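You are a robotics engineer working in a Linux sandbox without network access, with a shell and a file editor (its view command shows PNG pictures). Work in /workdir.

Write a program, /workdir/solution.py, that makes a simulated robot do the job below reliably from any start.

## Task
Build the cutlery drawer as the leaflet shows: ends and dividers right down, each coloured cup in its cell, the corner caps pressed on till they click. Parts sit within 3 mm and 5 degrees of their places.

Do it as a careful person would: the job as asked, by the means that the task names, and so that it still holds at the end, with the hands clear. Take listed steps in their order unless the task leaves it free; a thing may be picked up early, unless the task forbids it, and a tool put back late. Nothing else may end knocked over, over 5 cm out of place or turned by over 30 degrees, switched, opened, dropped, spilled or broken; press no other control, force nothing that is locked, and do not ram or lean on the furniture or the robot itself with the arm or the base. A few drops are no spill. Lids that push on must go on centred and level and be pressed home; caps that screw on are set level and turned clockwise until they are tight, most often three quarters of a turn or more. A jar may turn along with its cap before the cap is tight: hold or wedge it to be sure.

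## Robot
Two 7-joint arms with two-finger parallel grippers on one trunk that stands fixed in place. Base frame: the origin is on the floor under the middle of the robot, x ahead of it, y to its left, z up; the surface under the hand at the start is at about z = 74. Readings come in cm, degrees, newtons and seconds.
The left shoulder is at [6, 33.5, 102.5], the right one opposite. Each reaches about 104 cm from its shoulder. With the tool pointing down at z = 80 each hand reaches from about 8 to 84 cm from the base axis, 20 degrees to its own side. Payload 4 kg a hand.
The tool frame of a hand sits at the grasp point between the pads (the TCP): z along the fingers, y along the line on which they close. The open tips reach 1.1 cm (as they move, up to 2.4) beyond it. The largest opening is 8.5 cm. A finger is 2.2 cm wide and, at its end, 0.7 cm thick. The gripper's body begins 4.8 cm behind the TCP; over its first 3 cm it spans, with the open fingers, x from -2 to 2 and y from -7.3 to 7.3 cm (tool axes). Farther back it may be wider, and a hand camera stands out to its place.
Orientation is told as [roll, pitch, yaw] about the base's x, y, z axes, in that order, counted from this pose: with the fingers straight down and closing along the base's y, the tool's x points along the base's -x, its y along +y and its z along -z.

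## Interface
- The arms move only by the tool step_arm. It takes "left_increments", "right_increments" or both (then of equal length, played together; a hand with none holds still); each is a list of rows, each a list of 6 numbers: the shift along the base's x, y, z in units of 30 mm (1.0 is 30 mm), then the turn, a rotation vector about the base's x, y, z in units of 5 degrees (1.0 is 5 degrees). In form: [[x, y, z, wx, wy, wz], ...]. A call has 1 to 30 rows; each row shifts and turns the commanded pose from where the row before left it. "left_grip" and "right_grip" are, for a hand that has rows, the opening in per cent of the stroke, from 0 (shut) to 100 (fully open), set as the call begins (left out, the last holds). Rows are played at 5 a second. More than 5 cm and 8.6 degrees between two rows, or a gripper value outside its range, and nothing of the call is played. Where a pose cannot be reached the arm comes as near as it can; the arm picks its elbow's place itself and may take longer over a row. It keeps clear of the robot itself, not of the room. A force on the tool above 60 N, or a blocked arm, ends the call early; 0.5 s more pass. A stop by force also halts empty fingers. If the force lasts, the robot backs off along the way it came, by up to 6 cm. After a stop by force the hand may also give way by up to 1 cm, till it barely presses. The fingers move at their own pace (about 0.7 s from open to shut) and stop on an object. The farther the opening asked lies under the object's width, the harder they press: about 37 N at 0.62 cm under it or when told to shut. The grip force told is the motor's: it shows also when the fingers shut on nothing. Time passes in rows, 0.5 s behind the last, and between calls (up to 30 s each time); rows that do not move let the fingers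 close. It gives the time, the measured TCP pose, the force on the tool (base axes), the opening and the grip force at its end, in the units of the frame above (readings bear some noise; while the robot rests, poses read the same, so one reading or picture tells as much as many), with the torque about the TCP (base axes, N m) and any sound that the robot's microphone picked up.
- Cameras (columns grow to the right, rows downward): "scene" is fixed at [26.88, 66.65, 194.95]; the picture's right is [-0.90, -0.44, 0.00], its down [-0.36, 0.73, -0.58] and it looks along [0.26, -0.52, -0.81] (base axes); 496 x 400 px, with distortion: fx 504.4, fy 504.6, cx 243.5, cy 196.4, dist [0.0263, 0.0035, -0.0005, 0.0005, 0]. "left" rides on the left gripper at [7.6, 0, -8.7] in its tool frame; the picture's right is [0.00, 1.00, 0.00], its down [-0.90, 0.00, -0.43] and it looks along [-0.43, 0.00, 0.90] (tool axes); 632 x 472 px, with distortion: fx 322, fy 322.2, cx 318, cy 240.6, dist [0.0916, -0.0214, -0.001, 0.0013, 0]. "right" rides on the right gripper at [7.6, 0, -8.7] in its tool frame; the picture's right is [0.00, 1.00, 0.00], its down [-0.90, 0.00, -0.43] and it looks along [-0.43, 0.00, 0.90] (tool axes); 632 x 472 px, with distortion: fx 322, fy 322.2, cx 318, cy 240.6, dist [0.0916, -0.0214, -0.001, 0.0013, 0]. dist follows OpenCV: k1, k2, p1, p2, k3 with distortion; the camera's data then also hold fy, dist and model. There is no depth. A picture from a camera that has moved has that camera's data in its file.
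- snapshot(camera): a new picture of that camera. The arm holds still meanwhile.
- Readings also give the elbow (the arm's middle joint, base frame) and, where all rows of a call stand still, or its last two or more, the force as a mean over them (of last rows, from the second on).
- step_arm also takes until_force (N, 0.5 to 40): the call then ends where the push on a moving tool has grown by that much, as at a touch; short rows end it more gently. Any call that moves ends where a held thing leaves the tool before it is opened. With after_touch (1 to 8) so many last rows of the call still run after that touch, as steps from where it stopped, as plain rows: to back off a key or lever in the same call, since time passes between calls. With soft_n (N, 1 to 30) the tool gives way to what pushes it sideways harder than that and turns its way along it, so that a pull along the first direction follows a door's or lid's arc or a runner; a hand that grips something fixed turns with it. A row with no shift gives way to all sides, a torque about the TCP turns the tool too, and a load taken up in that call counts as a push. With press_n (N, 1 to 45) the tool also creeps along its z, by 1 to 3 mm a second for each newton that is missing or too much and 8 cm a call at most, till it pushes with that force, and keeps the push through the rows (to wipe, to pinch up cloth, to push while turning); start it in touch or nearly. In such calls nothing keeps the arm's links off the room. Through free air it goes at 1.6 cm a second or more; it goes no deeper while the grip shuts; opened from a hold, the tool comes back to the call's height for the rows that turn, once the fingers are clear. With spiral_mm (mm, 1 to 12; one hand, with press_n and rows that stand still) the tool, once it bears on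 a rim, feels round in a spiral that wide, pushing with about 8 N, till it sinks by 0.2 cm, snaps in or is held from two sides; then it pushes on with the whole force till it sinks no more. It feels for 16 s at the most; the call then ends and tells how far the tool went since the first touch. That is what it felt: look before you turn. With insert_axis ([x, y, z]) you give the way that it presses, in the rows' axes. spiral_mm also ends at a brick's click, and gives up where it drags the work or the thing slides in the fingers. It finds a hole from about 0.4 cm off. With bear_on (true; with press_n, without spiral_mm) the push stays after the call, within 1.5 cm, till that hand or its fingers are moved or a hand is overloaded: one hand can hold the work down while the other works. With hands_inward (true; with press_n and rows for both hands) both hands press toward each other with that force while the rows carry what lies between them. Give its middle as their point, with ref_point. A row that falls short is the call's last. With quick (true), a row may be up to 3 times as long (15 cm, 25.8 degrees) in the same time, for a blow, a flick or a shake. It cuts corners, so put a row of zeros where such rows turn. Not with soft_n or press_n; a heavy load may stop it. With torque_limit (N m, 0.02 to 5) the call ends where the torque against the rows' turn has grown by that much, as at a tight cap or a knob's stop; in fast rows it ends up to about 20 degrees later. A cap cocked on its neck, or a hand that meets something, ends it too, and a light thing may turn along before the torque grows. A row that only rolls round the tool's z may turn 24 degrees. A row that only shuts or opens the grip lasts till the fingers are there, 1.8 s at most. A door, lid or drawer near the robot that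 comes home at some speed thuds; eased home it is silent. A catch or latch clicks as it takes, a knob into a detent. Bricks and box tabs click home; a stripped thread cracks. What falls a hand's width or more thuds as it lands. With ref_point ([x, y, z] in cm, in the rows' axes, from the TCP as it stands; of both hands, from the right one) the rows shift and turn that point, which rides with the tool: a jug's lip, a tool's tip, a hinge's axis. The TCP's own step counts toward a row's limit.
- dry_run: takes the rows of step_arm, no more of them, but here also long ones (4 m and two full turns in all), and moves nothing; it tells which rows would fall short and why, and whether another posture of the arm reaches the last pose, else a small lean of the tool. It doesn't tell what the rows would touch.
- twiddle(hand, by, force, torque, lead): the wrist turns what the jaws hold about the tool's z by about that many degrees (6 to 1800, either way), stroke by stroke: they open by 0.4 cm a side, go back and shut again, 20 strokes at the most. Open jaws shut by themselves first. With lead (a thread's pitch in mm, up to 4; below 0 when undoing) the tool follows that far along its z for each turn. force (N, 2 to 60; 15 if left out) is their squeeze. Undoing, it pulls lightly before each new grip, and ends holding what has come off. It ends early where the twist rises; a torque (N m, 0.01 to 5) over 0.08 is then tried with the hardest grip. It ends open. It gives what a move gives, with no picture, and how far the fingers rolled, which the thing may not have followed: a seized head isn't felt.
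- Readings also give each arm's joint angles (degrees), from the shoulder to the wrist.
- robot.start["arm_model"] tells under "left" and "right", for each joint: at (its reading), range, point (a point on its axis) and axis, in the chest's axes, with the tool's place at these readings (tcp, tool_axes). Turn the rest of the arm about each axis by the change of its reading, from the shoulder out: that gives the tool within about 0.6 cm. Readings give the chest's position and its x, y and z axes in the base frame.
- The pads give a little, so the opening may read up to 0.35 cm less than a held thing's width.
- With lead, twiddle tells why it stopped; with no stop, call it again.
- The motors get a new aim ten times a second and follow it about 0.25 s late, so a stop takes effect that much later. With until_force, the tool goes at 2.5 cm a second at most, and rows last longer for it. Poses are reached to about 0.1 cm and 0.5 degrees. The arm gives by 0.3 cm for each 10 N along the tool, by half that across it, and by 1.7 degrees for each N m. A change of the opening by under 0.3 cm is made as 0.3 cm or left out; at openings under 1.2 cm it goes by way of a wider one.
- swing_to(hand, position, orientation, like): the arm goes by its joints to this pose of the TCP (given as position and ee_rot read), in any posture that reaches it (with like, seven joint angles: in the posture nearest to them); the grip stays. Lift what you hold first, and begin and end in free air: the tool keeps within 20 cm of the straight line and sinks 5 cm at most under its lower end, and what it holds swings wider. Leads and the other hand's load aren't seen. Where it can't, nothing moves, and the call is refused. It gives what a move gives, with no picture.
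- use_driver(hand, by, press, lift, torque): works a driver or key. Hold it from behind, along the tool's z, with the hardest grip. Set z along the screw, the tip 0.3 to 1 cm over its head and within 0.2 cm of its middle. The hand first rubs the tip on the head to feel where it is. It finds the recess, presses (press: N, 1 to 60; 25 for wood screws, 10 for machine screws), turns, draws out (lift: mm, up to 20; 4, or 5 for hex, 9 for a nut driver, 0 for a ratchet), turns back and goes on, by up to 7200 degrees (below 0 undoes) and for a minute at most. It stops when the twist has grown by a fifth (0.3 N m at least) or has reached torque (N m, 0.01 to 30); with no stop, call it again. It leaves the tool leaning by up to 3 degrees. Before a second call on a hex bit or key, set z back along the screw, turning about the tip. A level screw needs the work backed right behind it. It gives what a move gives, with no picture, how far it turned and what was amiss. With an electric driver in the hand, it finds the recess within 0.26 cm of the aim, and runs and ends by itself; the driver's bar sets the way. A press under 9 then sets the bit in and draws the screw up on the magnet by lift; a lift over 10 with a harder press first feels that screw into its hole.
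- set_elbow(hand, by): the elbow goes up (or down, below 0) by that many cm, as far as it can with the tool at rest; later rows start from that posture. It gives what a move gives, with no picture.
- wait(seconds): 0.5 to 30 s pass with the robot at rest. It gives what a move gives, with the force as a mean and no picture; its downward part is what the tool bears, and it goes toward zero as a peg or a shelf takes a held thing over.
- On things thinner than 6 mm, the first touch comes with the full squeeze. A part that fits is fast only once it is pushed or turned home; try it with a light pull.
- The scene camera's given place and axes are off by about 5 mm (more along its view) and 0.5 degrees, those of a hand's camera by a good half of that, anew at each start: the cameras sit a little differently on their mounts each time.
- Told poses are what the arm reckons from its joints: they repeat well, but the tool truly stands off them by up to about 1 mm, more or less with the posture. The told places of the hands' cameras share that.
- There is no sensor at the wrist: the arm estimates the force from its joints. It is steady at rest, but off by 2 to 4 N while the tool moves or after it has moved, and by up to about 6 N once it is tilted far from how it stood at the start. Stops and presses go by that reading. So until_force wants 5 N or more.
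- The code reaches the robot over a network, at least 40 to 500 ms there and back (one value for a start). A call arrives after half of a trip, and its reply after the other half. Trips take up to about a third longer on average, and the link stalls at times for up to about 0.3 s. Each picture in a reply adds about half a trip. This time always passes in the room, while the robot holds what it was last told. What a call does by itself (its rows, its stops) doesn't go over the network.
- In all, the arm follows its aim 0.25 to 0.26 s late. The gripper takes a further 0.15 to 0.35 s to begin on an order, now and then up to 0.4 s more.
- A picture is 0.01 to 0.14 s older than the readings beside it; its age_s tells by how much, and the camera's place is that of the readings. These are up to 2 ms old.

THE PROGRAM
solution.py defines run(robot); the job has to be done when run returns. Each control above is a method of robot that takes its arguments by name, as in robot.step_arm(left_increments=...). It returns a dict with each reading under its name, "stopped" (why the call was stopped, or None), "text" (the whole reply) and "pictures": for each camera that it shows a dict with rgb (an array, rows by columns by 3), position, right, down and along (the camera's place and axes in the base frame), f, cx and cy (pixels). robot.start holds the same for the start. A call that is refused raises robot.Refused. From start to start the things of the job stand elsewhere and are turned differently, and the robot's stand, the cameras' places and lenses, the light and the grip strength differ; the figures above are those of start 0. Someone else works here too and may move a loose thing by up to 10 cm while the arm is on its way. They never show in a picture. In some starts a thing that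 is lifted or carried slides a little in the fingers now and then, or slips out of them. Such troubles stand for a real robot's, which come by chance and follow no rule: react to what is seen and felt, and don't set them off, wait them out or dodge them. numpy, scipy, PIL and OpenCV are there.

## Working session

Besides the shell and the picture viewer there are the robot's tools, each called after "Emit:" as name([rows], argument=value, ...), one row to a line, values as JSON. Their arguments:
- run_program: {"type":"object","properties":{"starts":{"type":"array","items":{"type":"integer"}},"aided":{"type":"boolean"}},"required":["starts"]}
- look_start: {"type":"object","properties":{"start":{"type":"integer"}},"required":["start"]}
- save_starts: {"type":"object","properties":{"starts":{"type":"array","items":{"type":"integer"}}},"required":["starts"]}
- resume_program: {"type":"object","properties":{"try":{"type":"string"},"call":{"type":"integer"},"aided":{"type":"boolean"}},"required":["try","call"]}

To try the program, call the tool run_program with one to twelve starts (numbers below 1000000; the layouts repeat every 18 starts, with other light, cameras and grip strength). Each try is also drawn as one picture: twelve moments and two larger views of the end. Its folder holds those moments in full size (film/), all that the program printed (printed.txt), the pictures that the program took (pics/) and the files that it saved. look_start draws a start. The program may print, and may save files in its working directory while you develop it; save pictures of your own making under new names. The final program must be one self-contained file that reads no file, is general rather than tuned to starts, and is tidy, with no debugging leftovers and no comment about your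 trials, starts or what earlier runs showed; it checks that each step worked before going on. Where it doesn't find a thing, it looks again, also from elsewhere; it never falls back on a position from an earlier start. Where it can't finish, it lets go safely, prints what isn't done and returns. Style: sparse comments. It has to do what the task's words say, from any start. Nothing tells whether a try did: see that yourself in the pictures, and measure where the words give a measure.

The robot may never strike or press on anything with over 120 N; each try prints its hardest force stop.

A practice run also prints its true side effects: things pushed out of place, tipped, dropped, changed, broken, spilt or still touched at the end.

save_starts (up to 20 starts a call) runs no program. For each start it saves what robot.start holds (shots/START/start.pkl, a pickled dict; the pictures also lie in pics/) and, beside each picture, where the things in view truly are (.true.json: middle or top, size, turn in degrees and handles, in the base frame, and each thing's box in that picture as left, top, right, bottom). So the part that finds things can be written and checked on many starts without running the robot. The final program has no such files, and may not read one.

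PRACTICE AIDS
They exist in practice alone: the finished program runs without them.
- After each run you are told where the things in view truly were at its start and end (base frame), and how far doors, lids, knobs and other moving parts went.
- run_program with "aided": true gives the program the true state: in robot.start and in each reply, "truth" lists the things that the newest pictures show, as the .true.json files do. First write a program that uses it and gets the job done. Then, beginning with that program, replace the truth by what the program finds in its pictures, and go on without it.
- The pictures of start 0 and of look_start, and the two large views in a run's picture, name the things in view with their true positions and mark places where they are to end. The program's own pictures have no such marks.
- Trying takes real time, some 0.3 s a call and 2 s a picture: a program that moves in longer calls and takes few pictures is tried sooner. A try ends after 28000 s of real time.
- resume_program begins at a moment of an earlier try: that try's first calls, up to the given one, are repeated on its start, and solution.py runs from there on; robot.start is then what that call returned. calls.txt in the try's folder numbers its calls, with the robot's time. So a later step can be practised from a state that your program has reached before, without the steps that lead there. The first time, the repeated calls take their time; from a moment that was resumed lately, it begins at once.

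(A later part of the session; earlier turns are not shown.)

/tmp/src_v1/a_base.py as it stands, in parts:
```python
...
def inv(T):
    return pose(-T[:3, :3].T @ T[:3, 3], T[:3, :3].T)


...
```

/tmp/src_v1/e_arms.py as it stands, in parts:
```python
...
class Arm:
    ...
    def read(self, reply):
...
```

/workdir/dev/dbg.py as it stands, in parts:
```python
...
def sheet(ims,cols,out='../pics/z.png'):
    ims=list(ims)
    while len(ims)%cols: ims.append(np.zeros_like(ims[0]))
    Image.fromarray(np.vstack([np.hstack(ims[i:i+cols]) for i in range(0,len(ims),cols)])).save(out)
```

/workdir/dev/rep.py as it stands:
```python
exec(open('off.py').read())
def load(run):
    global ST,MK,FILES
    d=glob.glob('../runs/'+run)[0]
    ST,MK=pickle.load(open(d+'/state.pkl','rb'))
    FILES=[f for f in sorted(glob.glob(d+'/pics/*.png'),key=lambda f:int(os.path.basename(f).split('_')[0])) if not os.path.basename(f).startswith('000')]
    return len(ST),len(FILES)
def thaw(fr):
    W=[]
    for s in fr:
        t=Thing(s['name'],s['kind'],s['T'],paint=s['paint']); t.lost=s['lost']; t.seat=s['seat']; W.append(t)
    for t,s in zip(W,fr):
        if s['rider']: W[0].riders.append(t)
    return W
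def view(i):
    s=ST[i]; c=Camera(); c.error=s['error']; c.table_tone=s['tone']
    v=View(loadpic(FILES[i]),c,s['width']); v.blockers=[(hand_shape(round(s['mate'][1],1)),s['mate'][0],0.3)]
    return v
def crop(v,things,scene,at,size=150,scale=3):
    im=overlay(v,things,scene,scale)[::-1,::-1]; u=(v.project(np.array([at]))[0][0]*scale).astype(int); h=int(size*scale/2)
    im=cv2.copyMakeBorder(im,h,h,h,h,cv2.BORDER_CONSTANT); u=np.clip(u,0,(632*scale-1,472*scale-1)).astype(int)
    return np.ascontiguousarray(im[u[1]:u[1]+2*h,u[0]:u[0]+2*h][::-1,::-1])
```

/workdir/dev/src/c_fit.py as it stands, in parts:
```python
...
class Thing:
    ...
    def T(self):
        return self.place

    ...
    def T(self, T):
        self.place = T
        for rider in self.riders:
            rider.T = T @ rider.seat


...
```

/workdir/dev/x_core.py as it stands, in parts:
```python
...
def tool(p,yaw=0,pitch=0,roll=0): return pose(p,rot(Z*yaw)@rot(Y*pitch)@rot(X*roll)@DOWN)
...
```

Emit:
run_program(starts=[36,37,38,39,40,41,42,43])

```text
start 36: the program ran to its end; ended at 287 s after 138 calls; force stops 0; side effects: none; picture: runs/024_start36/film.png
truly, at the start (base frame, cm): drawer shell middle [71.0, -10.9, 78.1], turned -90.0 degrees; drawer back middle [77.4, -36.9, 77.3], turned -92.0 degrees; cutlery drawer front middle [67.7, 18.6, 78.6], turned -112.0 degrees; cross divider middle [66.5, -46.3, 77.2], turned -25.0 degrees; long divider middle [49.7, -13.0, 77.2], turned -100.0 degrees; cross divider middle [64.6, -50.4, 77.2], turned -25.0 degrees; long divider middle [54.1, -13.7, 77.2], turned -100.0 degrees; drawer cup middle [64.6, 35.4, 77.3], turned -90.0 degrees; drawer cup middle [82.0, 32.3, 77.3], turned -98.0 degrees; drawer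 cup middle [54.3, 32.4, 77.3], turned -111.0 degrees; corner cap middle [47.8, 15.5, 74.6], turned 176.0 degrees; corner cap middle [50.1, 10.3, 74.6], turned 159.0 degrees; corner cap middle [57.3, -35.9, 74.6], turned 12.0 degrees; corner cap middle [45.1, -41.8, 74.6], turned 98.0 degrees; short stand middle [65.5, -48.3, 75.0], turned -25.0 degrees; long stand middle [51.9, -13.4, 75.0], turned -100.0 degrees
truly, at the end (base frame, cm): drawer shell middle [71.0, -10.9, 78.1], turned -90.0 degrees; drawer back middle [70.9, -29.5, 78.1], turned 89.0 degrees; cutlery drawer front middle [69.8, 22.3, 76.6], turned -106.0 degrees; cross divider middle [66.5, -46.3, 77.2], turned -25.0 degrees; long divider middle [49.7, -13.0, 77.2], turned -100.0 degrees; cross divider middle [64.6, -50.4, 77.2], turned -25.0 degrees; long divider middle [54.1, -13.7, 77.2], turned -100.0 degrees; drawer cup middle [64.6, 35.4, 77.3], turned -90.0 degrees; drawer cup middle [82.0, 32.3, 77.3], turned -98.0 degrees; drawer cup middle [54.3, 32.4, 77.3], turned -111.0 degrees; corner cap middle [47.8, 15.5, 74.6], turned 176.0 degrees; corner cap middle [50.1, 10.3, 74.6], turned 159.0 degrees; corner cap middle [57.3, -35.9, 74.6], turned 12.0 degrees; corner cap middle [45.1, -41.8, 74.6], turned 98.0 degrees
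the front: the front slipped out
the front: the front is not to be found

start 37: the program ran to its end; ended at 1033 s after 555 calls; force stops 0; side effects: none; picture: runs/024_start37/film.png
truly, at the start (base frame, cm): drawer shell middle [65.5, -2.0, 78.1], turned -85.0 degrees; drawer back middle [63.0, -25.5, 77.3], turned -90.0 degrees; cutlery drawer front middle [65.1, 29.1, 78.6], turned -104.0 degrees; cross divider middle [66.8, -33.2, 77.2], turned -27.0 degrees; long divider middle [42.1, 8.0, 77.2], turned -98.0 degrees; cross divider middle [64.8, -37.2, 77.2], turned -27.0 degrees; long divider middle [46.6, 7.3, 77.2], turned -98.0 degrees; drawer cup middle [62.9, 45.5, 77.3], turned 87.0 degrees; drawer cup middle [76.6, 41.2, 77.3], turned -85.0 degrees; drawer cup middle [49.1, 45.8, 77.3], turned 88.0 degrees; corner cap middle [55.3, 43.0, 74.6], turned -141.0 degrees; corner cap middle [42.8, 30.6, 74.6], turned -2.0 degrees; corner cap middle [40.9, -18.5, 74.6], turned -166.0 degrees; corner cap middle [45.7, -30.5, 74.6], turned -28.0 degrees; long stand middle [44.3, 7.6, 75.0], turned -98.0 degrees
truly, at the end (base frame, cm): drawer shell middle [65.5, -1.9, 78.1], turned -85.0 degrees; drawer back middle [67.3, -20.5, 78.1], turned 95.0 degrees; cutlery drawer front middle [63.6, 19.5, 79.4], turned -85.0 degrees; cross divider middle [66.7, -13.8, 77.5], turned 5.0 degrees; long divider middle [62.4, -2.3, 77.5], turned -85.0 degrees; cross divider middle [66.1, -7.4, 77.5], turned 5.0 degrees; long divider middle [68.7, -1.7, 77.5], turned -85.0 degrees; drawer cup middle [60.5, -17.6, 78.1], turned -84.0 degrees; drawer cup middle [67.0, -17.0, 78.1], turned -175.0 degrees; drawer cup middle [73.4,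 -16.4, 78.1], turned -174.0 degrees; corner cap middle [73.8, 17.5, 82.3], turned 51.0 degrees; corner cap middle [77.3, -19.5, 82.3], turned -48.0 degrees; corner cap middle [53.7, 15.6, 82.2], turned 163.0 degrees; corner cap middle [57.2, -21.4, 82.2], turned 124.0 degrees
the red cup: the red cup slipped out
a corner cap: the corner cap is not where it was
a corner cap: the corner cap slipped out

start 38: the program ran to its end; ended at 960 s after 551 calls; force stops 0; side effects: none; picture: runs/024_start38/film.png
truly, at the start (base frame, cm): drawer shell middle [60.2, -8.2, 78.1], turned -106.0 degrees; drawer back middle [65.4, -35.1, 77.3], turned -81.0 degrees; cutlery drawer front middle [53.8, 21.1, 78.6], turned -82.0 degrees; cross divider middle [62.2, -45.1, 77.2], turned 8.0 degrees; long divider middle [34.9, -12.0, 77.2], turned -91.0 degrees; cross divider middle [62.8, -49.5, 77.2], turned 8.0 degrees; long divider middle [39.4, -12.1, 77.2], turned -91.0 degrees; drawer cup middle [54.8, 37.7, 77.3], turned -61.0 degrees; drawer cup middle [80.6, 21.3, 77.3], turned 152.0 degrees; drawer cup middle [39.3, 36.7, 77.3], turned 90.0 degrees; corner cap middle [37.3, 20.9, 74.6], turned 54.0 degrees; corner cap middle [35.5, 12.2, 74.6], turned -118.0 degrees; corner cap middle [50.2, -40.2, 74.6], turned -77.0 degrees; corner cap middle [38.8, -51.3, 74.6], turned -78.0 degrees; long stand middle [37.2, -12.0, 75.0], turned -91.0 degrees; short stand middle [62.5, -47.3, 75.0], turned 8.0 degrees
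truly, at the end (base frame, cm): drawer shell middle [54.5, -17.5, 78.1], turned -118.0 degrees; drawer back middle [45.7, -33.9, 78.1], turned 62.0 degrees; cutlery drawer front middle [64.6, 1.5, 79.4], turned -118.0 degrees; cross divider middle [48.9, -28.0, 77.5], turned -28.0 degrees; long divider middle [51.7, -15.9, 77.5], turned -118.0 degrees; cross divider middle [51.9, -22.3, 77.5], turned -28.0 degrees; long divider middle [57.3, -19.0, 77.5], turned -118.0 degrees; drawer cup middle [41.8, -27.8, 78.1], turned -27.0 degrees; drawer cup middle [47.3, -30.8, 78.1], turned 152.0 degrees; corner cap middle [36.8, -29.1, 82.2], turned 71.0 degrees; corner cap middle [54.4, 3.7, 82.2], turned -13.0 degrees; corner cap middle [72.1, -5.9, 82.3], turned -55.0 degrees
a corner cap: the corner cap is not where it was

start 39: the program ran to its end; ended at 1037 s after 516 calls; force stops 0; side effects: none; picture: runs/024_start39/film.png
truly, at the start (base frame, cm): drawer shell middle [62.3, -11.9, 78.1], turned 78.0 degrees; drawer back middle [58.0, -35.5, 77.3], turned -90.0 degrees; cutlery drawer front middle [60.9, 21.9, 78.6], turned -85.0 degrees; cross divider middle [61.7, -44.2, 77.2], turned 33.0 degrees; long divider middle [37.8, -9.7, 77.2], turned -89.0 degrees; cross divider middle [64.1, -47.9, 77.2], turned 33.0 degrees; long divider middle [42.3, -9.6, 77.2], turned -89.0 degrees; drawer cup middle [60.1, 31.8, 77.3], turned -93.0 degrees; drawer cup middle [82.7, 31.7, 77.3], turned 141.0 degrees; drawer cup middle [45.0, 38.1, 77.3], turned 21.0 degrees; corner cap middle [36.6, 25.9, 74.6], turned -119.0 degrees; corner cap middle [59.1, 13.8, 74.6], turned 84.0 degrees; corner cap middle [50.4, -43.9, 74.6], turned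 48.0 degrees; corner cap middle [35.7, -34.4, 74.6], turned -23.0 degrees; short stand middle [62.9, -46.0, 75.0], turned 33.0 degrees; long stand middle [40.1, -9.7, 75.0], turned -89.0 degrees
truly, at the end (base frame, cm): drawer shell middle [62.3, -11.9, 78.1], turned 78.0 degrees; drawer back middle [66.1, 6.4, 78.1], turned -102.0 degrees; cutlery drawer front middle [57.9, -32.9, 79.4], turned 78.0 degrees; cross divider middle [64.8, -0.2, 77.5], turned -12.0 degrees; long divider middle [65.4, -12.5, 77.5], turned 78.0 degrees; cross divider middle [63.4, -6.5, 77.5], turned -12.0 degrees; long divider middle [59.2, -11.2, 77.5], turned 78.0 degrees; drawer cup middle [71.6, 1.6, 78.1], turned 168.0 degrees; drawer cup middle [65.4, 2.9, 78.1], turned 79.0 degrees; drawer cup middle [59.2, 4.3, 78.1], turned -11.0 degrees; corner cap middle [48.6, -28.0, 82.2], turned -176.0 degrees; corner cap middle [56.3, 8.4, 82.2], turned 130.0 degrees; corner cap middle [68.4, -32.1, 82.2], turned -50.0 degrees; corner cap middle [76.1, 4.3, 82.2], turned 59.0 degrees
the back: the back slipped out
a corner cap: the corner cap is not where it was

start 40: the program ran to its end; ended at 1041 s after 584 calls; force stops 0; side effects: none; picture: runs/024_start40/film.png
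truly, at the start (base frame, cm): drawer shell middle [61.2, -15.0, 78.1], turned 79.0 degrees; drawer back middle [61.8, -42.8, 77.3], turned -92.0 degrees; cutlery drawer front middle [60.1, 14.1, 78.6], turned -97.0 degrees; cross divider middle [57.7, -50.6, 77.2], turned 14.0 degrees; long divider middle [35.3, -17.5, 77.2], turned -91.0 degrees; cross divider middle [58.8, -55.0, 77.2], turned 14.0 degrees; long divider middle [39.8, -17.6, 77.2], turned -91.0 degrees; drawer cup middle [55.6, 26.6, 77.3], turned -21.0 degrees; drawer cup middle [74.6, 29.9, 77.3], turned -129.0 degrees; drawer cup middle [41.8, 21.8, 77.3], turned -101.0 degrees; corner cap middle [39.6, 13.8, 74.6], turned -29.0 degrees; corner cap middle [33.4, 4.0, 74.6], turned 59.0 degrees; corner cap middle [45.4, -40.6, 74.6], turned -69.0 degrees; corner cap middle [36.8, -42.2, 74.6], turned 135.0 degrees; short stand middle [58.2, -52.8, 75.0], turned 14.0 degrees; long stand middle [37.5, -17.5, 75.0], turned -91.0 degrees
truly, at the end (base frame, cm): drawer shell middle [62.8, -22.5, 78.1], turned 80.0 degrees; drawer back middle [66.1, -4.2, 78.1], turned -100.0 degrees; cutlery drawer front middle [59.0, -43.6, 79.4], turned 80.0 degrees; cross divider middle [64.9, -10.8, 77.5], turned -10.0 degrees; long divider middle [65.9, -23.1, 77.5], turned 80.0 degrees; cross divider middle [63.8, -17.1, 77.5], turned -10.0 degrees; long divider middle [59.6, -21.9, 77.5], turned 80.0 degrees; drawer cup middle [71.8, -8.7, 78.1], turned -100.0 degrees; drawer cup middle [65.4, -7.6, 78.1], turned 80.0 degrees; drawer cup middle [59.2, -6.5, 78.1], turned -100.0 degrees; corner cap middle [56.2, -2.4, 82.2], turned -44.0 degrees; corner cap middle [77.9, -5.8, 74.7], turned -157.0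 degrees; corner cap middle [45.4, -40.6, 74.6], turned -69.0 degrees; corner cap middle [36.8, -42.2, 74.6], turned 135.0 degrees; short stand middle [58.2, -52.8, 75.0], turned 14.0 degrees
the yellow cup: the yellow cup slipped out
a corner cap: the corner cap does not go in
a corner cap: the corner cap is not in its place

start 41: the program ran to its end; ended at 1041 s after 617 calls; force stops 0; side effects: none; picture: runs/024_start41/film.png
truly, at the start (base frame, cm): drawer shell middle [51.9, -4.3, 78.1], turned 87.0 degrees; drawer back middle [53.8, -28.4, 77.3], turned -93.0 degrees; cutlery drawer front middle [62.7, 25.9, 78.6], turned -89.0 degrees; cross divider middle [60.1, -35.7, 77.2], turned 11.0 degrees; long divider middle [30.5, -10.7, 77.2], turned -87.0 degrees; cross divider middle [61.0, -40.1, 77.2], turned 11.0 degrees; long divider middle [35.0, -10.4, 77.2], turned -87.0 degrees; drawer cup middle [43.5, 27.4, 77.3], turned -83.0 degrees; drawer cup middle [71.0, 39.4, 77.3], turned 180.0 degrees; drawer cup middle [41.9, 37.3, 77.3], turned -159.0 degrees; corner cap middle [31.4, 31.3, 74.6], turned -89.0 degrees; corner cap middle [31.2, 19.3, 74.6], turned -110.0 degrees; corner cap middle [38.8, -40.1, 74.6], turned 100.0 degrees; corner cap middle [43.6, -54.8, 74.6], turned -60.0 degrees; short stand middle [60.5, -37.9, 75.0], turned 11.0 degrees; long stand middle [32.7, -10.6, 75.0], turned -87.0 degrees
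truly, at the end (base frame, cm): drawer shell middle [51.9, -4.6, 78.1], turned 87.0 degrees; cutlery drawer front middle [50.8, -26.1, 79.4], turned 87.0 degrees; cross divider middle [52.5, 7.2, 77.5], turned -3.0 degrees; long divider middle [55.1, -4.9, 77.5], turned 87.0 degrees; cross divider middle [52.2, 0.8, 77.5], turned -3.0 degrees; long divider middle [48.7, -4.5, 77.5], turned 87.0 degrees; drawer cup middle [59.0, 10.1, 78.1], turned -93.0 degrees; corner cap middle [42.8, 14.5, 82.2], turned -115.0 degrees; corner cap middle [61.0, -23.8, 82.2], turned 20.0 degrees; corner cap middle [40.9, -22.7, 82.2], turned 30.0 degrees
the front: the front does not go in
the teal cup: the teal cup is not where it was

start 42: the program ran to its end; ended at 905 s after 514 calls; force stops 0; side effects: none; picture: runs/024_start42/film.png
truly, at the start (base frame, cm): drawer shell middle [68.0, 4.1, 78.1], turned -90.0 degrees; drawer back middle [69.0, -23.0, 77.3], turned -78.0 degrees; cutlery drawer front middle [74.5, 30.8, 78.6], turned 88.0 degrees; cross divider middle [60.9, -33.5, 77.2], turned -5.0 degrees; long divider middle [47.7, -7.3, 77.2], turned -91.0 degrees; cross divider middle [60.5, -37.9, 77.2], turned -5.0 degrees; long divider middle [52.2, -7.4, 77.2], turned -91.0 degrees; drawer cup middle [64.0, 40.5, 77.3], turned 156.0 degrees; drawer cup middle [80.9, 41.3, 77.3], turned -137.0 degrees; drawer cup middle [51.7, 38.8, 77.3], turned -169.0 degrees; corner cap middle [45.3, 33.3, 74.6], turned -23.0 degrees; corner cap middle [57.6, 31.2, 74.6], turned 51.0 degrees; corner cap middle [43.3, -27.5, 74.6], turned 171.0 degrees; corner cap middle [46.9, -32.8, 74.6], turned 178.0 degrees; short stand middle [60.7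, -35.7, 75.0], turned -5.0 degrees; long stand middle [49.9, -7.4, 75.0], turned -91.0 degrees
truly, at the end (base frame, cm): drawer shell middle [68.0, 4.1, 78.1], turned -89.0 degrees; drawer back middle [68.2, -14.5, 78.1], turned 91.0 degrees; cutlery drawer front middle [67.8, 25.6, 79.4], turned -89.0 degrees; cross divider middle [68.1, -7.8, 77.6], turned 1.0 degrees; long divider middle [64.8, 4.0, 77.6], turned -89.0 degrees; cross divider middle [68.1, -1.4, 77.5], turned 1.0 degrees; long divider middle [71.2, 4.1, 77.5], turned -90.0 degrees; drawer cup middle [68.1, -10.9, 78.1], turned -180.0 degrees; drawer cup middle [74.6, -11.0, 78.1], turned 0.0 degrees; corner cap middle [78.3, -14.4, 82.3], turned -79.0 degrees; corner cap middle [77.9, 22.8, 82.3], turned 58.0 degrees; corner cap middle [57.8, 22.6, 82.2], turned 159.0 degrees

start 43: the program ran to its end; ended at 940 s after 501 calls; force stops 0; side effects: none; picture: runs/024_start43/film.png
truly, at the start (base frame, cm): drawer shell middle [57.3, -0.1, 78.1], turned -103.0 degrees; drawer back middle [63.7, -27.2, 77.3], turned -101.0 degrees; cutlery drawer front middle [46.9, 33.9, 78.6], turned -90.0 degrees; cross divider middle [64.3, -33.9, 77.2], turned 8.0 degrees; long divider middle [33.8, -7.2, 77.2], turned -86.0 degrees; cross divider middle [65.0, -38.4, 77.2], turned 8.0 degrees; long divider middle [38.3, -6.9, 77.2], turned -86.0 degrees; drawer cup middle [55.5, 43.1, 77.3], turned -102.0 degrees; drawer cup middle [77.9, 39.3, 77.3], turned -10.0 degrees; drawer cup middle [36.0, 47.9, 77.3], turned 94.0 degrees; corner cap middle [30.0, 20.8, 74.6], turned 134.0 degrees; corner cap middle [43.5, 26.2, 74.6], turned -106.0 degrees; corner cap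 middle [28.0, -18.9, 74.6], turned -137.0 degrees; corner cap middle [36.6, -31.6, 74.6], turned 127.0 degrees; short stand middle [64.7, -36.2, 75.0], turned 8.0 degrees; long stand middle [36.0, -7.1, 75.0], turned -86.0 degrees
truly, at the end (base frame, cm): drawer shell middle [57.3, -0.2, 78.1], turned -103.0 degrees; drawer back middle [53.2, -18.3, 78.1], turned 78.0 degrees; cutlery drawer front middle [61.9, 20.8, 79.4], turned -103.0 degrees; cross divider middle [54.7, -11.8, 77.5], turned -13.0 degrees; long divider middle [54.1, 0.5, 77.5], turned -102.0 degrees; cross divider middle [56.1, -5.5, 77.5], turned -13.0 degrees; long divider middle [60.4, -0.8, 77.5], turned -103.0 degrees; drawer cup middle [47.7, -13.4, 78.1], turned 167.0 degrees; drawer cup middle [54.0, -14.8, 78.1], turned -13.0 degrees; drawer cup middle [60.2, -16.3, 78.1], turned -13.0 degrees; corner cap middle [63.1, -20.5, 82.2], turned -113.0 degrees; corner cap middle [71.2, 15.8, 82.2], turned 26.0 degrees; corner cap middle [43.4, -16.1, 82.2], turned -166.0 degrees; corner cap middle [51.4, 20.2, 82.2], turned -75.0 degrees
a corner cap: the corner cap slipped out
```

```bash
cd /workdir; for s in 36 37 38 39 40 41 42 43; do echo "--- $s"; grep -n "found shell\|!!\|left the\|clicked False\|short\|travel miss\|cannot follow" runs/024_start$s/log.txt | cut -c1-150 | grep -v "short stand"; grep "seen.*shell" runs/024_start$s/log.txt | sed -n '1p;$p'; grep "^==" runs/024_start$s/log.txt | tail -1; done
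```

```text
--- 36
1:found shell [ 71.02 -10.9   74.01] -90.4 0.93
55:    left 212.4 stopped in row 6 (left hand): the held thing left the tool; the commanded pose is now the measured one  [-0.3  0.5  0.6] 0.9
56:!! the front slipped out
58:!! the front is not to be found
   seen 16 shell [ 70.95 -10.9   73.93] -90.57 0.95
   seen 28 shell [ 70.94 -10.96  73.98] -90.46 0.95
== 2 the front clock 217.1 cpu 35
--- 37
1:found shell [65.61 -2.01 74.02] -84.64 0.93
214:    left 601.4 stopped in row 9 (left hand): the held thing left the tool; the commanded pose is now the measured one thud [ 0.1 -0.2  0.9] 5.16
215:!! the red cup slipped out
255:   clicked False
281:!! the corner cap is not where it was
306:   clicked False
312:    left 948.2 stopped in row 6 (left hand): the held thing left the tool; the commanded pose is now the measured one  [0.8 0.2 0.2] 1.01
313:!! the corner cap slipped out
   seen 17 shell [65.64 -2.03 73.88] -84.73 0.86
   seen 192 shell [65.55 -1.9  74.08] -84.61 0.94
== 15 a corner cap clock 953.7 cpu 112
--- 38
1:found shell [60.17 -8.26 74.01] -105.63 0.93
278:!! the corner cap is not where it was
335:   clicked False
   seen 13 shell [60.19 -8.18 74.01] -105.7 0.93
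   seen 223 shell [ 54.32 -17.73  74.19] -118.31 0.96
== 13 a corner cap clock 861.7 cpu 123
--- 39
1:found shell [ 62.27 -11.89  73.99] 78.2 0.94
24:    right 105.3 stopped in row 4 (right hand): the held thing left the tool; the commanded pose is now the measured one  [2.2 1.7 0.5] 0.32
25:!! the back slipped out
313:!! the corner cap is not where it was
   seen 17 shell [ 62.23 -11.84  74.07] 78.23 0.81
   seen 197 shell [ 62.33 -11.75  74.03] 78.05 0.88
== 14 a corner cap clock 944.1 cpu 110
--- 40
1:found shell [ 61.16 -14.98  74.01] 78.61 0.94
203:    left 556.1 stopped in row 10 (left hand): the held thing left the tool; the commanded pose is now the measured one thud [ 1.5 -0.3  1.2] 5.2
204:!! the yellow cup slipped out
355:!! the corner cap does not go in
413:!! the corner cap is not in its place
   seen 13 shell [ 61.12 -15.02  74.06] 78.58 0.69
   seen 251 shell [ 62.73 -22.35  73.95] 79.64 0.85
== 12 a corner cap clock 943.8 cpu 137
--- 41
1:found shell [51.95 -4.34 74.03] 87.05 0.93
102:!! the front does not go in
247:!! the teal cup is not where it was
   seen 23 shell [51.93 -4.36 74.02] 87.03 0.88
   seen 239 shell [51.95 -4.64 74.02] 86.94 0.94
== 14 a corner cap clock 974.5 cpu 134
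--- 42
1:found shell [67.93  4.04 74.03] -89.6 0.9
264:   clicked False
294:   clicked False
315:   clicked False
   seen 13 shell [67.93  4.14 74.04] -89.53 0.69
   seen 193 shell [68.04  3.85 74.06] -89.29 0.93
== 12 a corner cap clock 837.0 cpu 116
--- 43
1:found shell [57.22 -0.1  73.99] -102.56 0.96
307:    left 851.8 stopped in row 5 (left hand): the held thing left the tool; the commanded pose is now the measured one thud [ 0.6 -1.4 -0.6] 1.33
308:!! the corner cap slipped out
   seen 13 shell [57.21 -0.07 73.99] -102.51 0.93
   seen 189 shell [57.14 -0.38 74.06] -102.48 0.91
== 13 a corner cap clock 857.8 cpu 113
```

View /workdir/runs/024_start38/film.png

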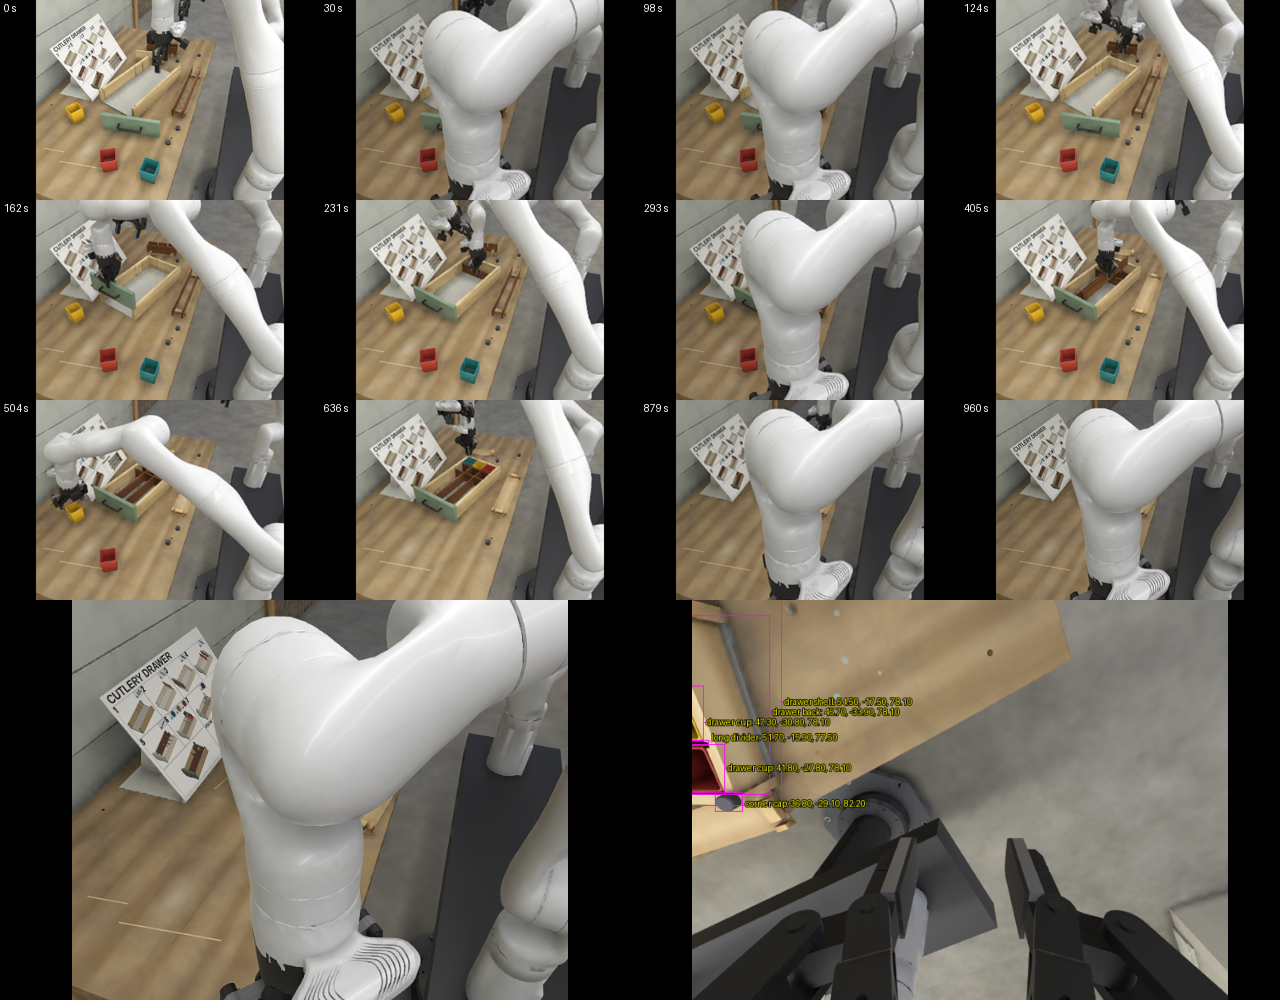

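```bash
cd /workdir; sed -n '/== 12 /,$p;' runs/024_start38/log.txt | cut -c1-130 | grep -v "in hand" | head -75; echo; grep "seen.*shell\|==" runs/024_start38/log.txt | sed -n '/== 9/,/== 12/p' | cut -c1-60 | head -30
```

```text
== 12 a corner cap clock 751.0 cpu 103
 plan a corner cap 2.15 2.15 right
   seen 162 corner cap [ 38.69 -51.37  74.  ] 44.88 0.76
   seen 163 corner cap [ 38.73 -51.32  74.  ] 44.92 0.73
   gripped 2.08 [ 0.01  0.01 -0.02  0.03 -0.26  0.3 ]
   watch [  1.41  -8.12 -14.69]
   seen 165 shell [60.08 -8.2  73.93] -105.66 0.7
   at 2.77 2.77 0.18 [-0.06 -0.16 -2.77 -1.55  0.64 -0.14]
   seen 167 shell [60.1  -8.25 73.96] -105.64 0.77
   at 1.35 1.35 0.02 [-0.01  0.02 -1.35  0.33  0.3  -0.06]
   seen 169 shell [60.08 -8.22 73.92] -105.66 0.73
   at -0.07 -0.07 1.45 [-0.29 -1.42  0.07 -0.07 -0.3  -0.19]
   seen 171 shell [59.74 -9.07 73.93] -106.63 0.8
   at -0.4 -0.4 1.35 [-0.23 -1.33  0.4   0.12  0.25 -0.94]
   seen 173 shell [ 59.13 -10.02  73.94] -108.13 0.76
   at -0.38 -0.38 1.26 [-0.23 -1.24  0.38  0.59  0.3  -1.47]
   seen 175 shell [ 58.55 -10.93  73.94] -109.45 0.74
   at -0.37 -0.37 1.23 [-0.23 -1.21  0.37  0.68 -0.4  -1.18]
   seen 177 shell [ 57.92 -11.89  73.98] -110.57 0.86
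   at -0.34 -0.34 1.23 [-0.23 -1.21  0.34  0.37 -0.36 -1.28]
   seen 179 shell [ 57.43 -12.78  73.96] -111.65 0.82
   at -0.29 -0.29 1.19 [-0.24 -1.16  0.29  0.25 -0.56 -1.1 ]
   seen 181 shell [ 56.88 -13.7   73.96] -112.93 0.84
   at -0.25 -0.25 1.1 [-0.23 -1.08  0.25 -0.1  -0.11 -0.97]
   seen 183 shell [ 56.43 -14.35  73.93] -113.97 0.74
   at -0.19 -0.19 1.01 [-0.19 -0.99  0.19 -0.29 -0.33 -1.23]
   seen 185 shell [ 56.   -14.96  73.93] -114.87 0.76
   at -0.22 -0.22 0.95 [-0.21 -0.93  0.22  0.08  0.43 -0.95]
   seen 187 shell [ 55.58 -15.78  73.98] -115.81 0.83
   at -0.22 -0.22 0.96 [-0.24 -0.93  0.22  0.29 -0.16 -0.96]
   seen 189 shell [ 55.19 -16.27  73.93] -116.75 0.74
   at -0.21 -0.21 0.88 [-0.2  -0.85  0.21  0.07 -0.14 -0.94]
   seen 191 shell [ 54.76 -16.92  73.92] -117.63 0.74
   at -0.2 -0.2 0.85 [-0.21 -0.82  0.2   0.3  -0.07 -0.93]
   seen 193 shell [ 54.4  -17.42  73.9 ] -118.37 0.7
   at 0.01 0.01 0.24 [ 0.17 -0.18 -0.01  0.24  0.11 -0.79]
   seen 195 shell [ 54.4  -17.53  73.89] -118.28 0.84
   inspect corner cap 0.94 0.04 0.15 [-0.08  0.12  0.04  1.6  -1.48 -0.12]
   seen 196 shell [ 54.36 -17.59  73.95] -118.28 0.83
   pressed 28 [ 0.14 -0.06 -0.25] [-8.1 -5.8 22.4]
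   pressed 40 [ 0.03 -0.07 -0.27] [-9.8 -7.3 24.3]
   clicked False
== 13 a corner cap clock 861.7 cpu 123
 plan a corner cap 0.0 0.0 right
   seen 199 corner cap [ 50.83 -46.3   74.  ] 174.82 0.88
   seen 200 corner cap [ 50.86 -46.26  74.  ] 174.92 0.73
   gripped 2.08 [ 0.02 -0.04 -0.02 -0.33 -0.27  0.22]
   watch [ -3.54 -19.55 -25.89]
   seen 202 shell [ 54.37 -17.65  74.05] -118.35 0.88
   at 2.8 2.8 0.1 [-0.04 -0.09 -2.8  -0.66  0.22 -0.17]
   seen 204 shell [ 54.32 -17.74  74.05] -118.42 0.88
   at 1.69 1.69 0.21 [-0.06 -0.2  -1.69  1.16 -0.6  -0.12]
   seen 206 shell [ 54.35 -17.72  74.08] -118.3 0.87
   at 1.38 1.38 0.04 [-0.03  0.03 -1.38  0.52 -0.42  0.44]
    right 909.2 stopped in row 6 (right hand): force  [ 0.6 -0.4 -0.9] 2.08
   seen 208 shell [ 54.34 -17.73  74.08] -118.31 0.88
   at 0.81 0.81 0.11 [-0.1  -0.05 -0.81 -0.06  0.24 -0.07]
   seen 210 shell [ 54.32 -17.74  74.08] -118.33 0.88
   at 1.31 1.31 0.15 [ 0.12  0.08 -1.31  0.59 -0.51 -0.11]
    right 915.4 stopped in row 6 (right hand): force  [-0.1 -0.5  0.6] 2.08
   seen 212 shell [ 54.33 -17.75  74.08] -118.34 0.89
   at 0.76 0.76 0.07 [-0.05 -0.04 -0.76  0.26  0.51 -0.07]
   seen 214 shell [ 54.34 -17.74  74.06] -118.32 0.86
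   at 1.32 1.32 0.09 [ 0.05  0.07 -1.32  0.36 -0.25 -0.08]
    right 922.0 stopped in row 8 (right hand): force  [-0.5 -0.5  1.5] 2.08
   seen 216 shell [ 54.34 -17.76  74.08] -118.32 0.88
   at 0.62 0.62 0.17 [-0.12 -0.12 -0.62 -0.66  0.43 -0.01]
   seen 218 shell [ 54.35 -17.73  74.09] -118.33 0.89
   at 1.3 1.3 0.23 [ 0.16  0.16 -1.3   0.64 -0.33 -0.07]
    right 929.2 stopped in row 10 (right hand): force  [ 0.8 -0.9  1. ] 2.08
   seen 220 shell [ 54.36 -17.76  74.07] -118.26 0.87
   at 0.18 0.18 0.32 [-0.25 -0.2  -0.18 -0.4   0.17  0.09]
   seen 222 shell [ 54.31 -17.77  74.12] -118.37 0.9
   inspect corner cap 0.92 -0.05 0.15 [ 0.15  0.02 -0.05  1.11 -1.01  0.01]
   seen 223 shell [ 54.32 -17.73  74.19] -118.31 0.96

== 9 a corner cap clock 593.8 cpu 87
   seen 141 shell [60.15 -8.35 73.98] -105.53 0.87
   seen 143 shell [60.11 -8.35 73.98] -105.51 0.88
   seen 145 shell [60.11 -8.33 74.  ] -105.52 0.9
   seen 147 shell [60.15 -8.34 73.98] -105.58 0.88
   seen 148 shell [60.15 -8.37 73.91] -105.51 0.92
== 10 a corner cap clock 661.8 cpu 94
   seen 152 shell [60.14 -8.32 74.  ] -105.53 0.81
   seen 154 shell [60.17 -8.32 74.02] -105.61 0.63
   seen 156 shell [60.17 -8.32 74.05] -105.75 0.57
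   seen 158 shell [60.14 -8.3  74.  ] -105.56 0.8
   seen 159 shell [60.16 -8.31 74.01] -105.52 0.79
== 11 a corner cap clock 731.9 cpu 101
== 12 a corner cap clock 751.0 cpu 103
```

```bash
cd /workdir; sed -n '/== 1[01] /,$p;' runs/024_start40/log.txt | cut -c1-130 | grep -v "in hand" | sed -n '1,70p'
```

```text
== 10 a corner cap clock 724.1 cpu 91
 plan a corner cap 0.0 0.0 right
   seen 154 corner cap [39.51 13.84 74.01] 124.7 0.94
   seen 155 corner cap [39.52 13.81 74.02] 124.87 0.83
   gripped 2.08 [-0.07  0.02  0.06 -0.03 -0.14  0.07]
   watch [  2.51 -13.81 -20.24]
   seen 157 shell [ 61.17 -14.94  73.99] 78.61 0.76
   at 2.88 2.88 0.14 [ 0.04 -0.14 -2.88 -0.37  0.08 -0.16]
   seen 159 shell [ 61.21 -14.96  74.01] 78.77 0.73
   at 1.39 1.39 0.09 [-0.07 -0.06 -1.39 -0.31 -0.4  -0.02]
    right 765.2 None snap [4.1 1.5 2.7] 2.08
   seen 161 shell [ 61.2  -14.99  74.02] 78.75 0.69
   at -0.85 -0.85 0.6 [ 0.01 -0.6   0.85  0.39 -0.03 -0.  ]
   seen 163 shell [ 60.92 -15.21  74.  ] 79.37 0.7
   at -0.77 -0.77 0.54 [ 0.01 -0.54  0.77  0.49 -0.31  0.8 ]
   seen 165 shell [ 61.16 -16.05  74.02] 79.45 0.69
   at -0.27 -0.27 0.64 [ 0.14 -0.62  0.27  0.62 -0.37  0.31]
   seen 167 shell [ 61.46 -16.65  74.1 ] 79.49 0.52
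   at -0.14 -0.14 0.55 [ 0.13 -0.53  0.14  0.36  0.1  -0.34]
   seen 169 shell [ 61.54 -17.08  74.07] 79.47 0.55
   at -0.34 -0.34 0.91 [ 0.21 -0.88  0.34 -1.27 -0.39 -0.07]
   seen 171 shell [ 61.79 -18.08  74.06] 79.29 0.52
   at -0.28 -0.28 0.92 [ 0.3  -0.87  0.28 -0.97 -0.18 -0.12]
   seen 173 shell [ 61.93 -19.42  74.  ] 79.17 0.49
   at 0.04 0.04 1.33 [ 0.15 -1.32 -0.04 -1.06 -0.2   0.02]
   seen 175 shell [ 62.22 -20.05  74.06] 79.39 0.55
   at -0.37 -0.37 0.68 [ 0.17 -0.66  0.37 -0.49 -0.39  0.36]
   seen 177 shell [ 62.33 -21.48  74.03] 79.42 0.46
   at -0.06 -0.06 1.36 [ 0.11 -1.36  0.06 -1.05 -0.64 -0.14]
   seen 179 shell [ 62.72 -22.09  74.03] 79.84 0.6
   at -0.45 -0.45 0.85 [ 0.33 -0.78  0.45 -0.64 -0.35  0.25]
   seen 181 shell [ 62.61 -22.1   74.04] 79.54 0.41
   at -0.13 -0.13 0.08 [-0.04 -0.07  0.13 -1.11 -0.33 -0.14]
   seen 183 shell [ 62.73 -22.5   74.  ] 79.59 0.83
   inspect corner cap 0.91 -0.02 0.16 [ 0.16  0.02 -0.02 -0.6  -1.18  0.02]
== 11 a corner cap clock 811.8 cpu 113
 plan a corner cap 0.54 0.54 right
   seen 184 corner cap [33.4   3.94 74.  ] -54.74 0.88
   seen 185 corner cap [33.41  3.95 74.  ] -54.79 0.93
   gripped 2.08 [ 0.02  0.03 -0.03 -0.19 -0.25 -0.42]
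   watch [  7.   -12.18 -20.13]
   seen 187 shell [ 62.75 -22.29  73.98] 79.64 0.88
   at 2.84 2.84 0.16 [ 0.11  0.12 -2.84  0.35 -0.28  0.26]
   seen 189 shell [ 62.74 -22.3   73.95] 79.64 0.86
   at 1.35 1.35 0.03 [ 0.03  0.02 -1.35  0.09 -0.13  0.28]
    right 853.9 stopped in row 8 (right hand): force  [-0.9 -0.2  0.5] 2.08
   seen 191 shell [ 62.72 -22.31  73.94] 79.63 0.85
   at 0.59 0.59 0.1 [-0.02  0.1  -0.59  0.24 -0.21 -0.2 ]
   seen 193 shell [ 62.75 -22.31  73.94] 79.64 0.88
   at 1.36 1.36 0.05 [-0.02 -0.05 -1.36 -0.45 -0.09 -0.21]
    right 861.8 stopped in row 9 (right hand): force  [-1.6  0.   1.4] 2.08
   seen 195 shell [ 62.76 -22.32  73.95] 79.65 0.87
   at 0.69 0.69 0.09 [-0.01 -0.09 -0.69 -0.33  0.2   0.28]
   seen 197 shell [ 62.73 -22.29  73.95] 79.63 0.84
   at 1.41 1.41 0.06 [ 0.04  0.03 -1.41  0.06 -0.29 -0.22]
    right 869.1 stopped in row 8 (right hand): force  [-0.3  1.2  2.3] 2.08
   seen 199 shell [ 62.76 -22.3   73.94] 79.64 0.87
   at 0.61 0.61 0.05 [ 0.    0.05 -0.61  0.55 -0.11  0.3 ]
   seen 201 shell [ 62.73 -22.31  73.94] 79.64 0.85
   at 1.36 1.36 0.08 [-0.07 -0.04 -1.36 -0.   -0.07 -0.22]
    right 876.7 stopped in row 8 (right hand): force  [-0.9  0.   2. ] 2.08
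   seen 203 shell [ 62.75 -22.29  73.95] 79.64 0.86
   at 0.59 0.59 0.07 [ 0.02  0.07 -0.59 -0.06  0.13 -0.1 ]
   seen 205 shell [ 62.75 -22.3   73.93] 79.64 0.87
   at 1.38 1.38 0.08 [ 0.05 -0.06 -1.38 -0.11  0.03 -0.12]
    right 884.4 stopped in row 9 (right hand): force  [-1.4 -0.2  1. ] 2.08
   seen 207 shell [ 62.75 -22.31  73.96] 79.65 0.87
   at 0.59 0.59 0.07 [ 0.05  0.05 -0.59 -0.08 -0.08  0.37]
   seen 209 shell [ 62.77 -22.3   73.96] 79.61 0.87
   at 1.36 1.36 0.03 [-0.01 -0.03 -1.36  0.05 -0.15 -0.12]
```

```bash
cd /workdir/dev; cat > r1.py <<'EOF'
exec(open('rep.py').read())
ims=[]
for run,i in eval(sys.argv[1]):
    load(run)
    W=thaw(ST[i+2]['things']); vs=[view(i),view(i+1)]
    t=W[ST[i]['load']]; t.T=vs[0].tool@inv(ST[i+2]['hold'])
    for v,sz in zip(vs,(200,100)): ims.append(crop(v,[t,W[0]],W,t.T[:3,3],sz,300//sz*1.0 if sz==100 else 1.5))
sheet(ims[::2]+ims[1::2],len(ims)//2)
EOF
sed -i 's/u=np.clip(u,0,(632\*scale-1,472\*scale-1))/u=np.clip(u,0,(632*scale-1,472*scale-1))/' rep.py
python3 r1.py "[('024_start38',168),('024_start38',207),('024_start40',160),('024_start40',190),('024_start40',192)]"; grep "in hand" ../runs/024_start40/log.txt | tail -22 | head -12
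```

```text
   in hand 0.75 [ 0.   -0.    0.    0.04  0.1   0.  ] [-0.02  0.11  0.01  0.02 -0.   -0.01]
   in hand 0.9 [-0.    0.    0.01  0.01  0.03  0.  ] [-0.03  0.1   0.03  0.02 -0.01 -0.01]
   in hand 0.9 [-0.    0.   -0.   -0.16  0.15  0.  ] [-0.01  0.1   0.03  0.01 -0.02 -0.03]
   in hand 0.89 [-0.    0.01  0.01  0.33  0.14  0.  ] [-0.03  0.08  0.03  0.01 -0.01 -0.05]
   in hand 0.75 [-0.   -0.01 -0.01 -0.2   0.13  0.  ] [-0.02  0.11  0.02  0.02 -0.01 -0.01]
   in hand 0.63 [-0.   -0.    0.01  0.03  0.06  0.  ] [-0.03  0.1   0.03  0.01 -0.01 -0.03]
   in hand 0.89 [0.   0.   0.01 0.02 0.06 0.  ] [-0.03  0.08  0.04  0.01 -0.01 -0.02]
   in hand 0.82 [-0.   -0.    0.   -0.08 -0.07 -0.  ] [0. 0. 0. 0. 0. 0.]
   in hand 0.76 [-0.02 -0.01 -0.   -0.03  0.05  0.  ] [-0.02  0.09  0.05  0.01 -0.02 -0.01]
   in hand 0.79 [ 0.    0.   -0.   -0.08  0.02  0.  ] [-0.01  0.12  0.02  0.02 -0.01 -0.02]
   in hand 0.76 [-0.   -0.   -0.   -0.02  0.03 -0.  ] [-0.02  0.1   0.    0.02 -0.01 -0.02]
   in hand 0.8 [ 0.    0.    0.01  0.11 -0.01 -0.  ] [-0.02  0.1   0.02  0.02 -0.02 -0.  ]
```

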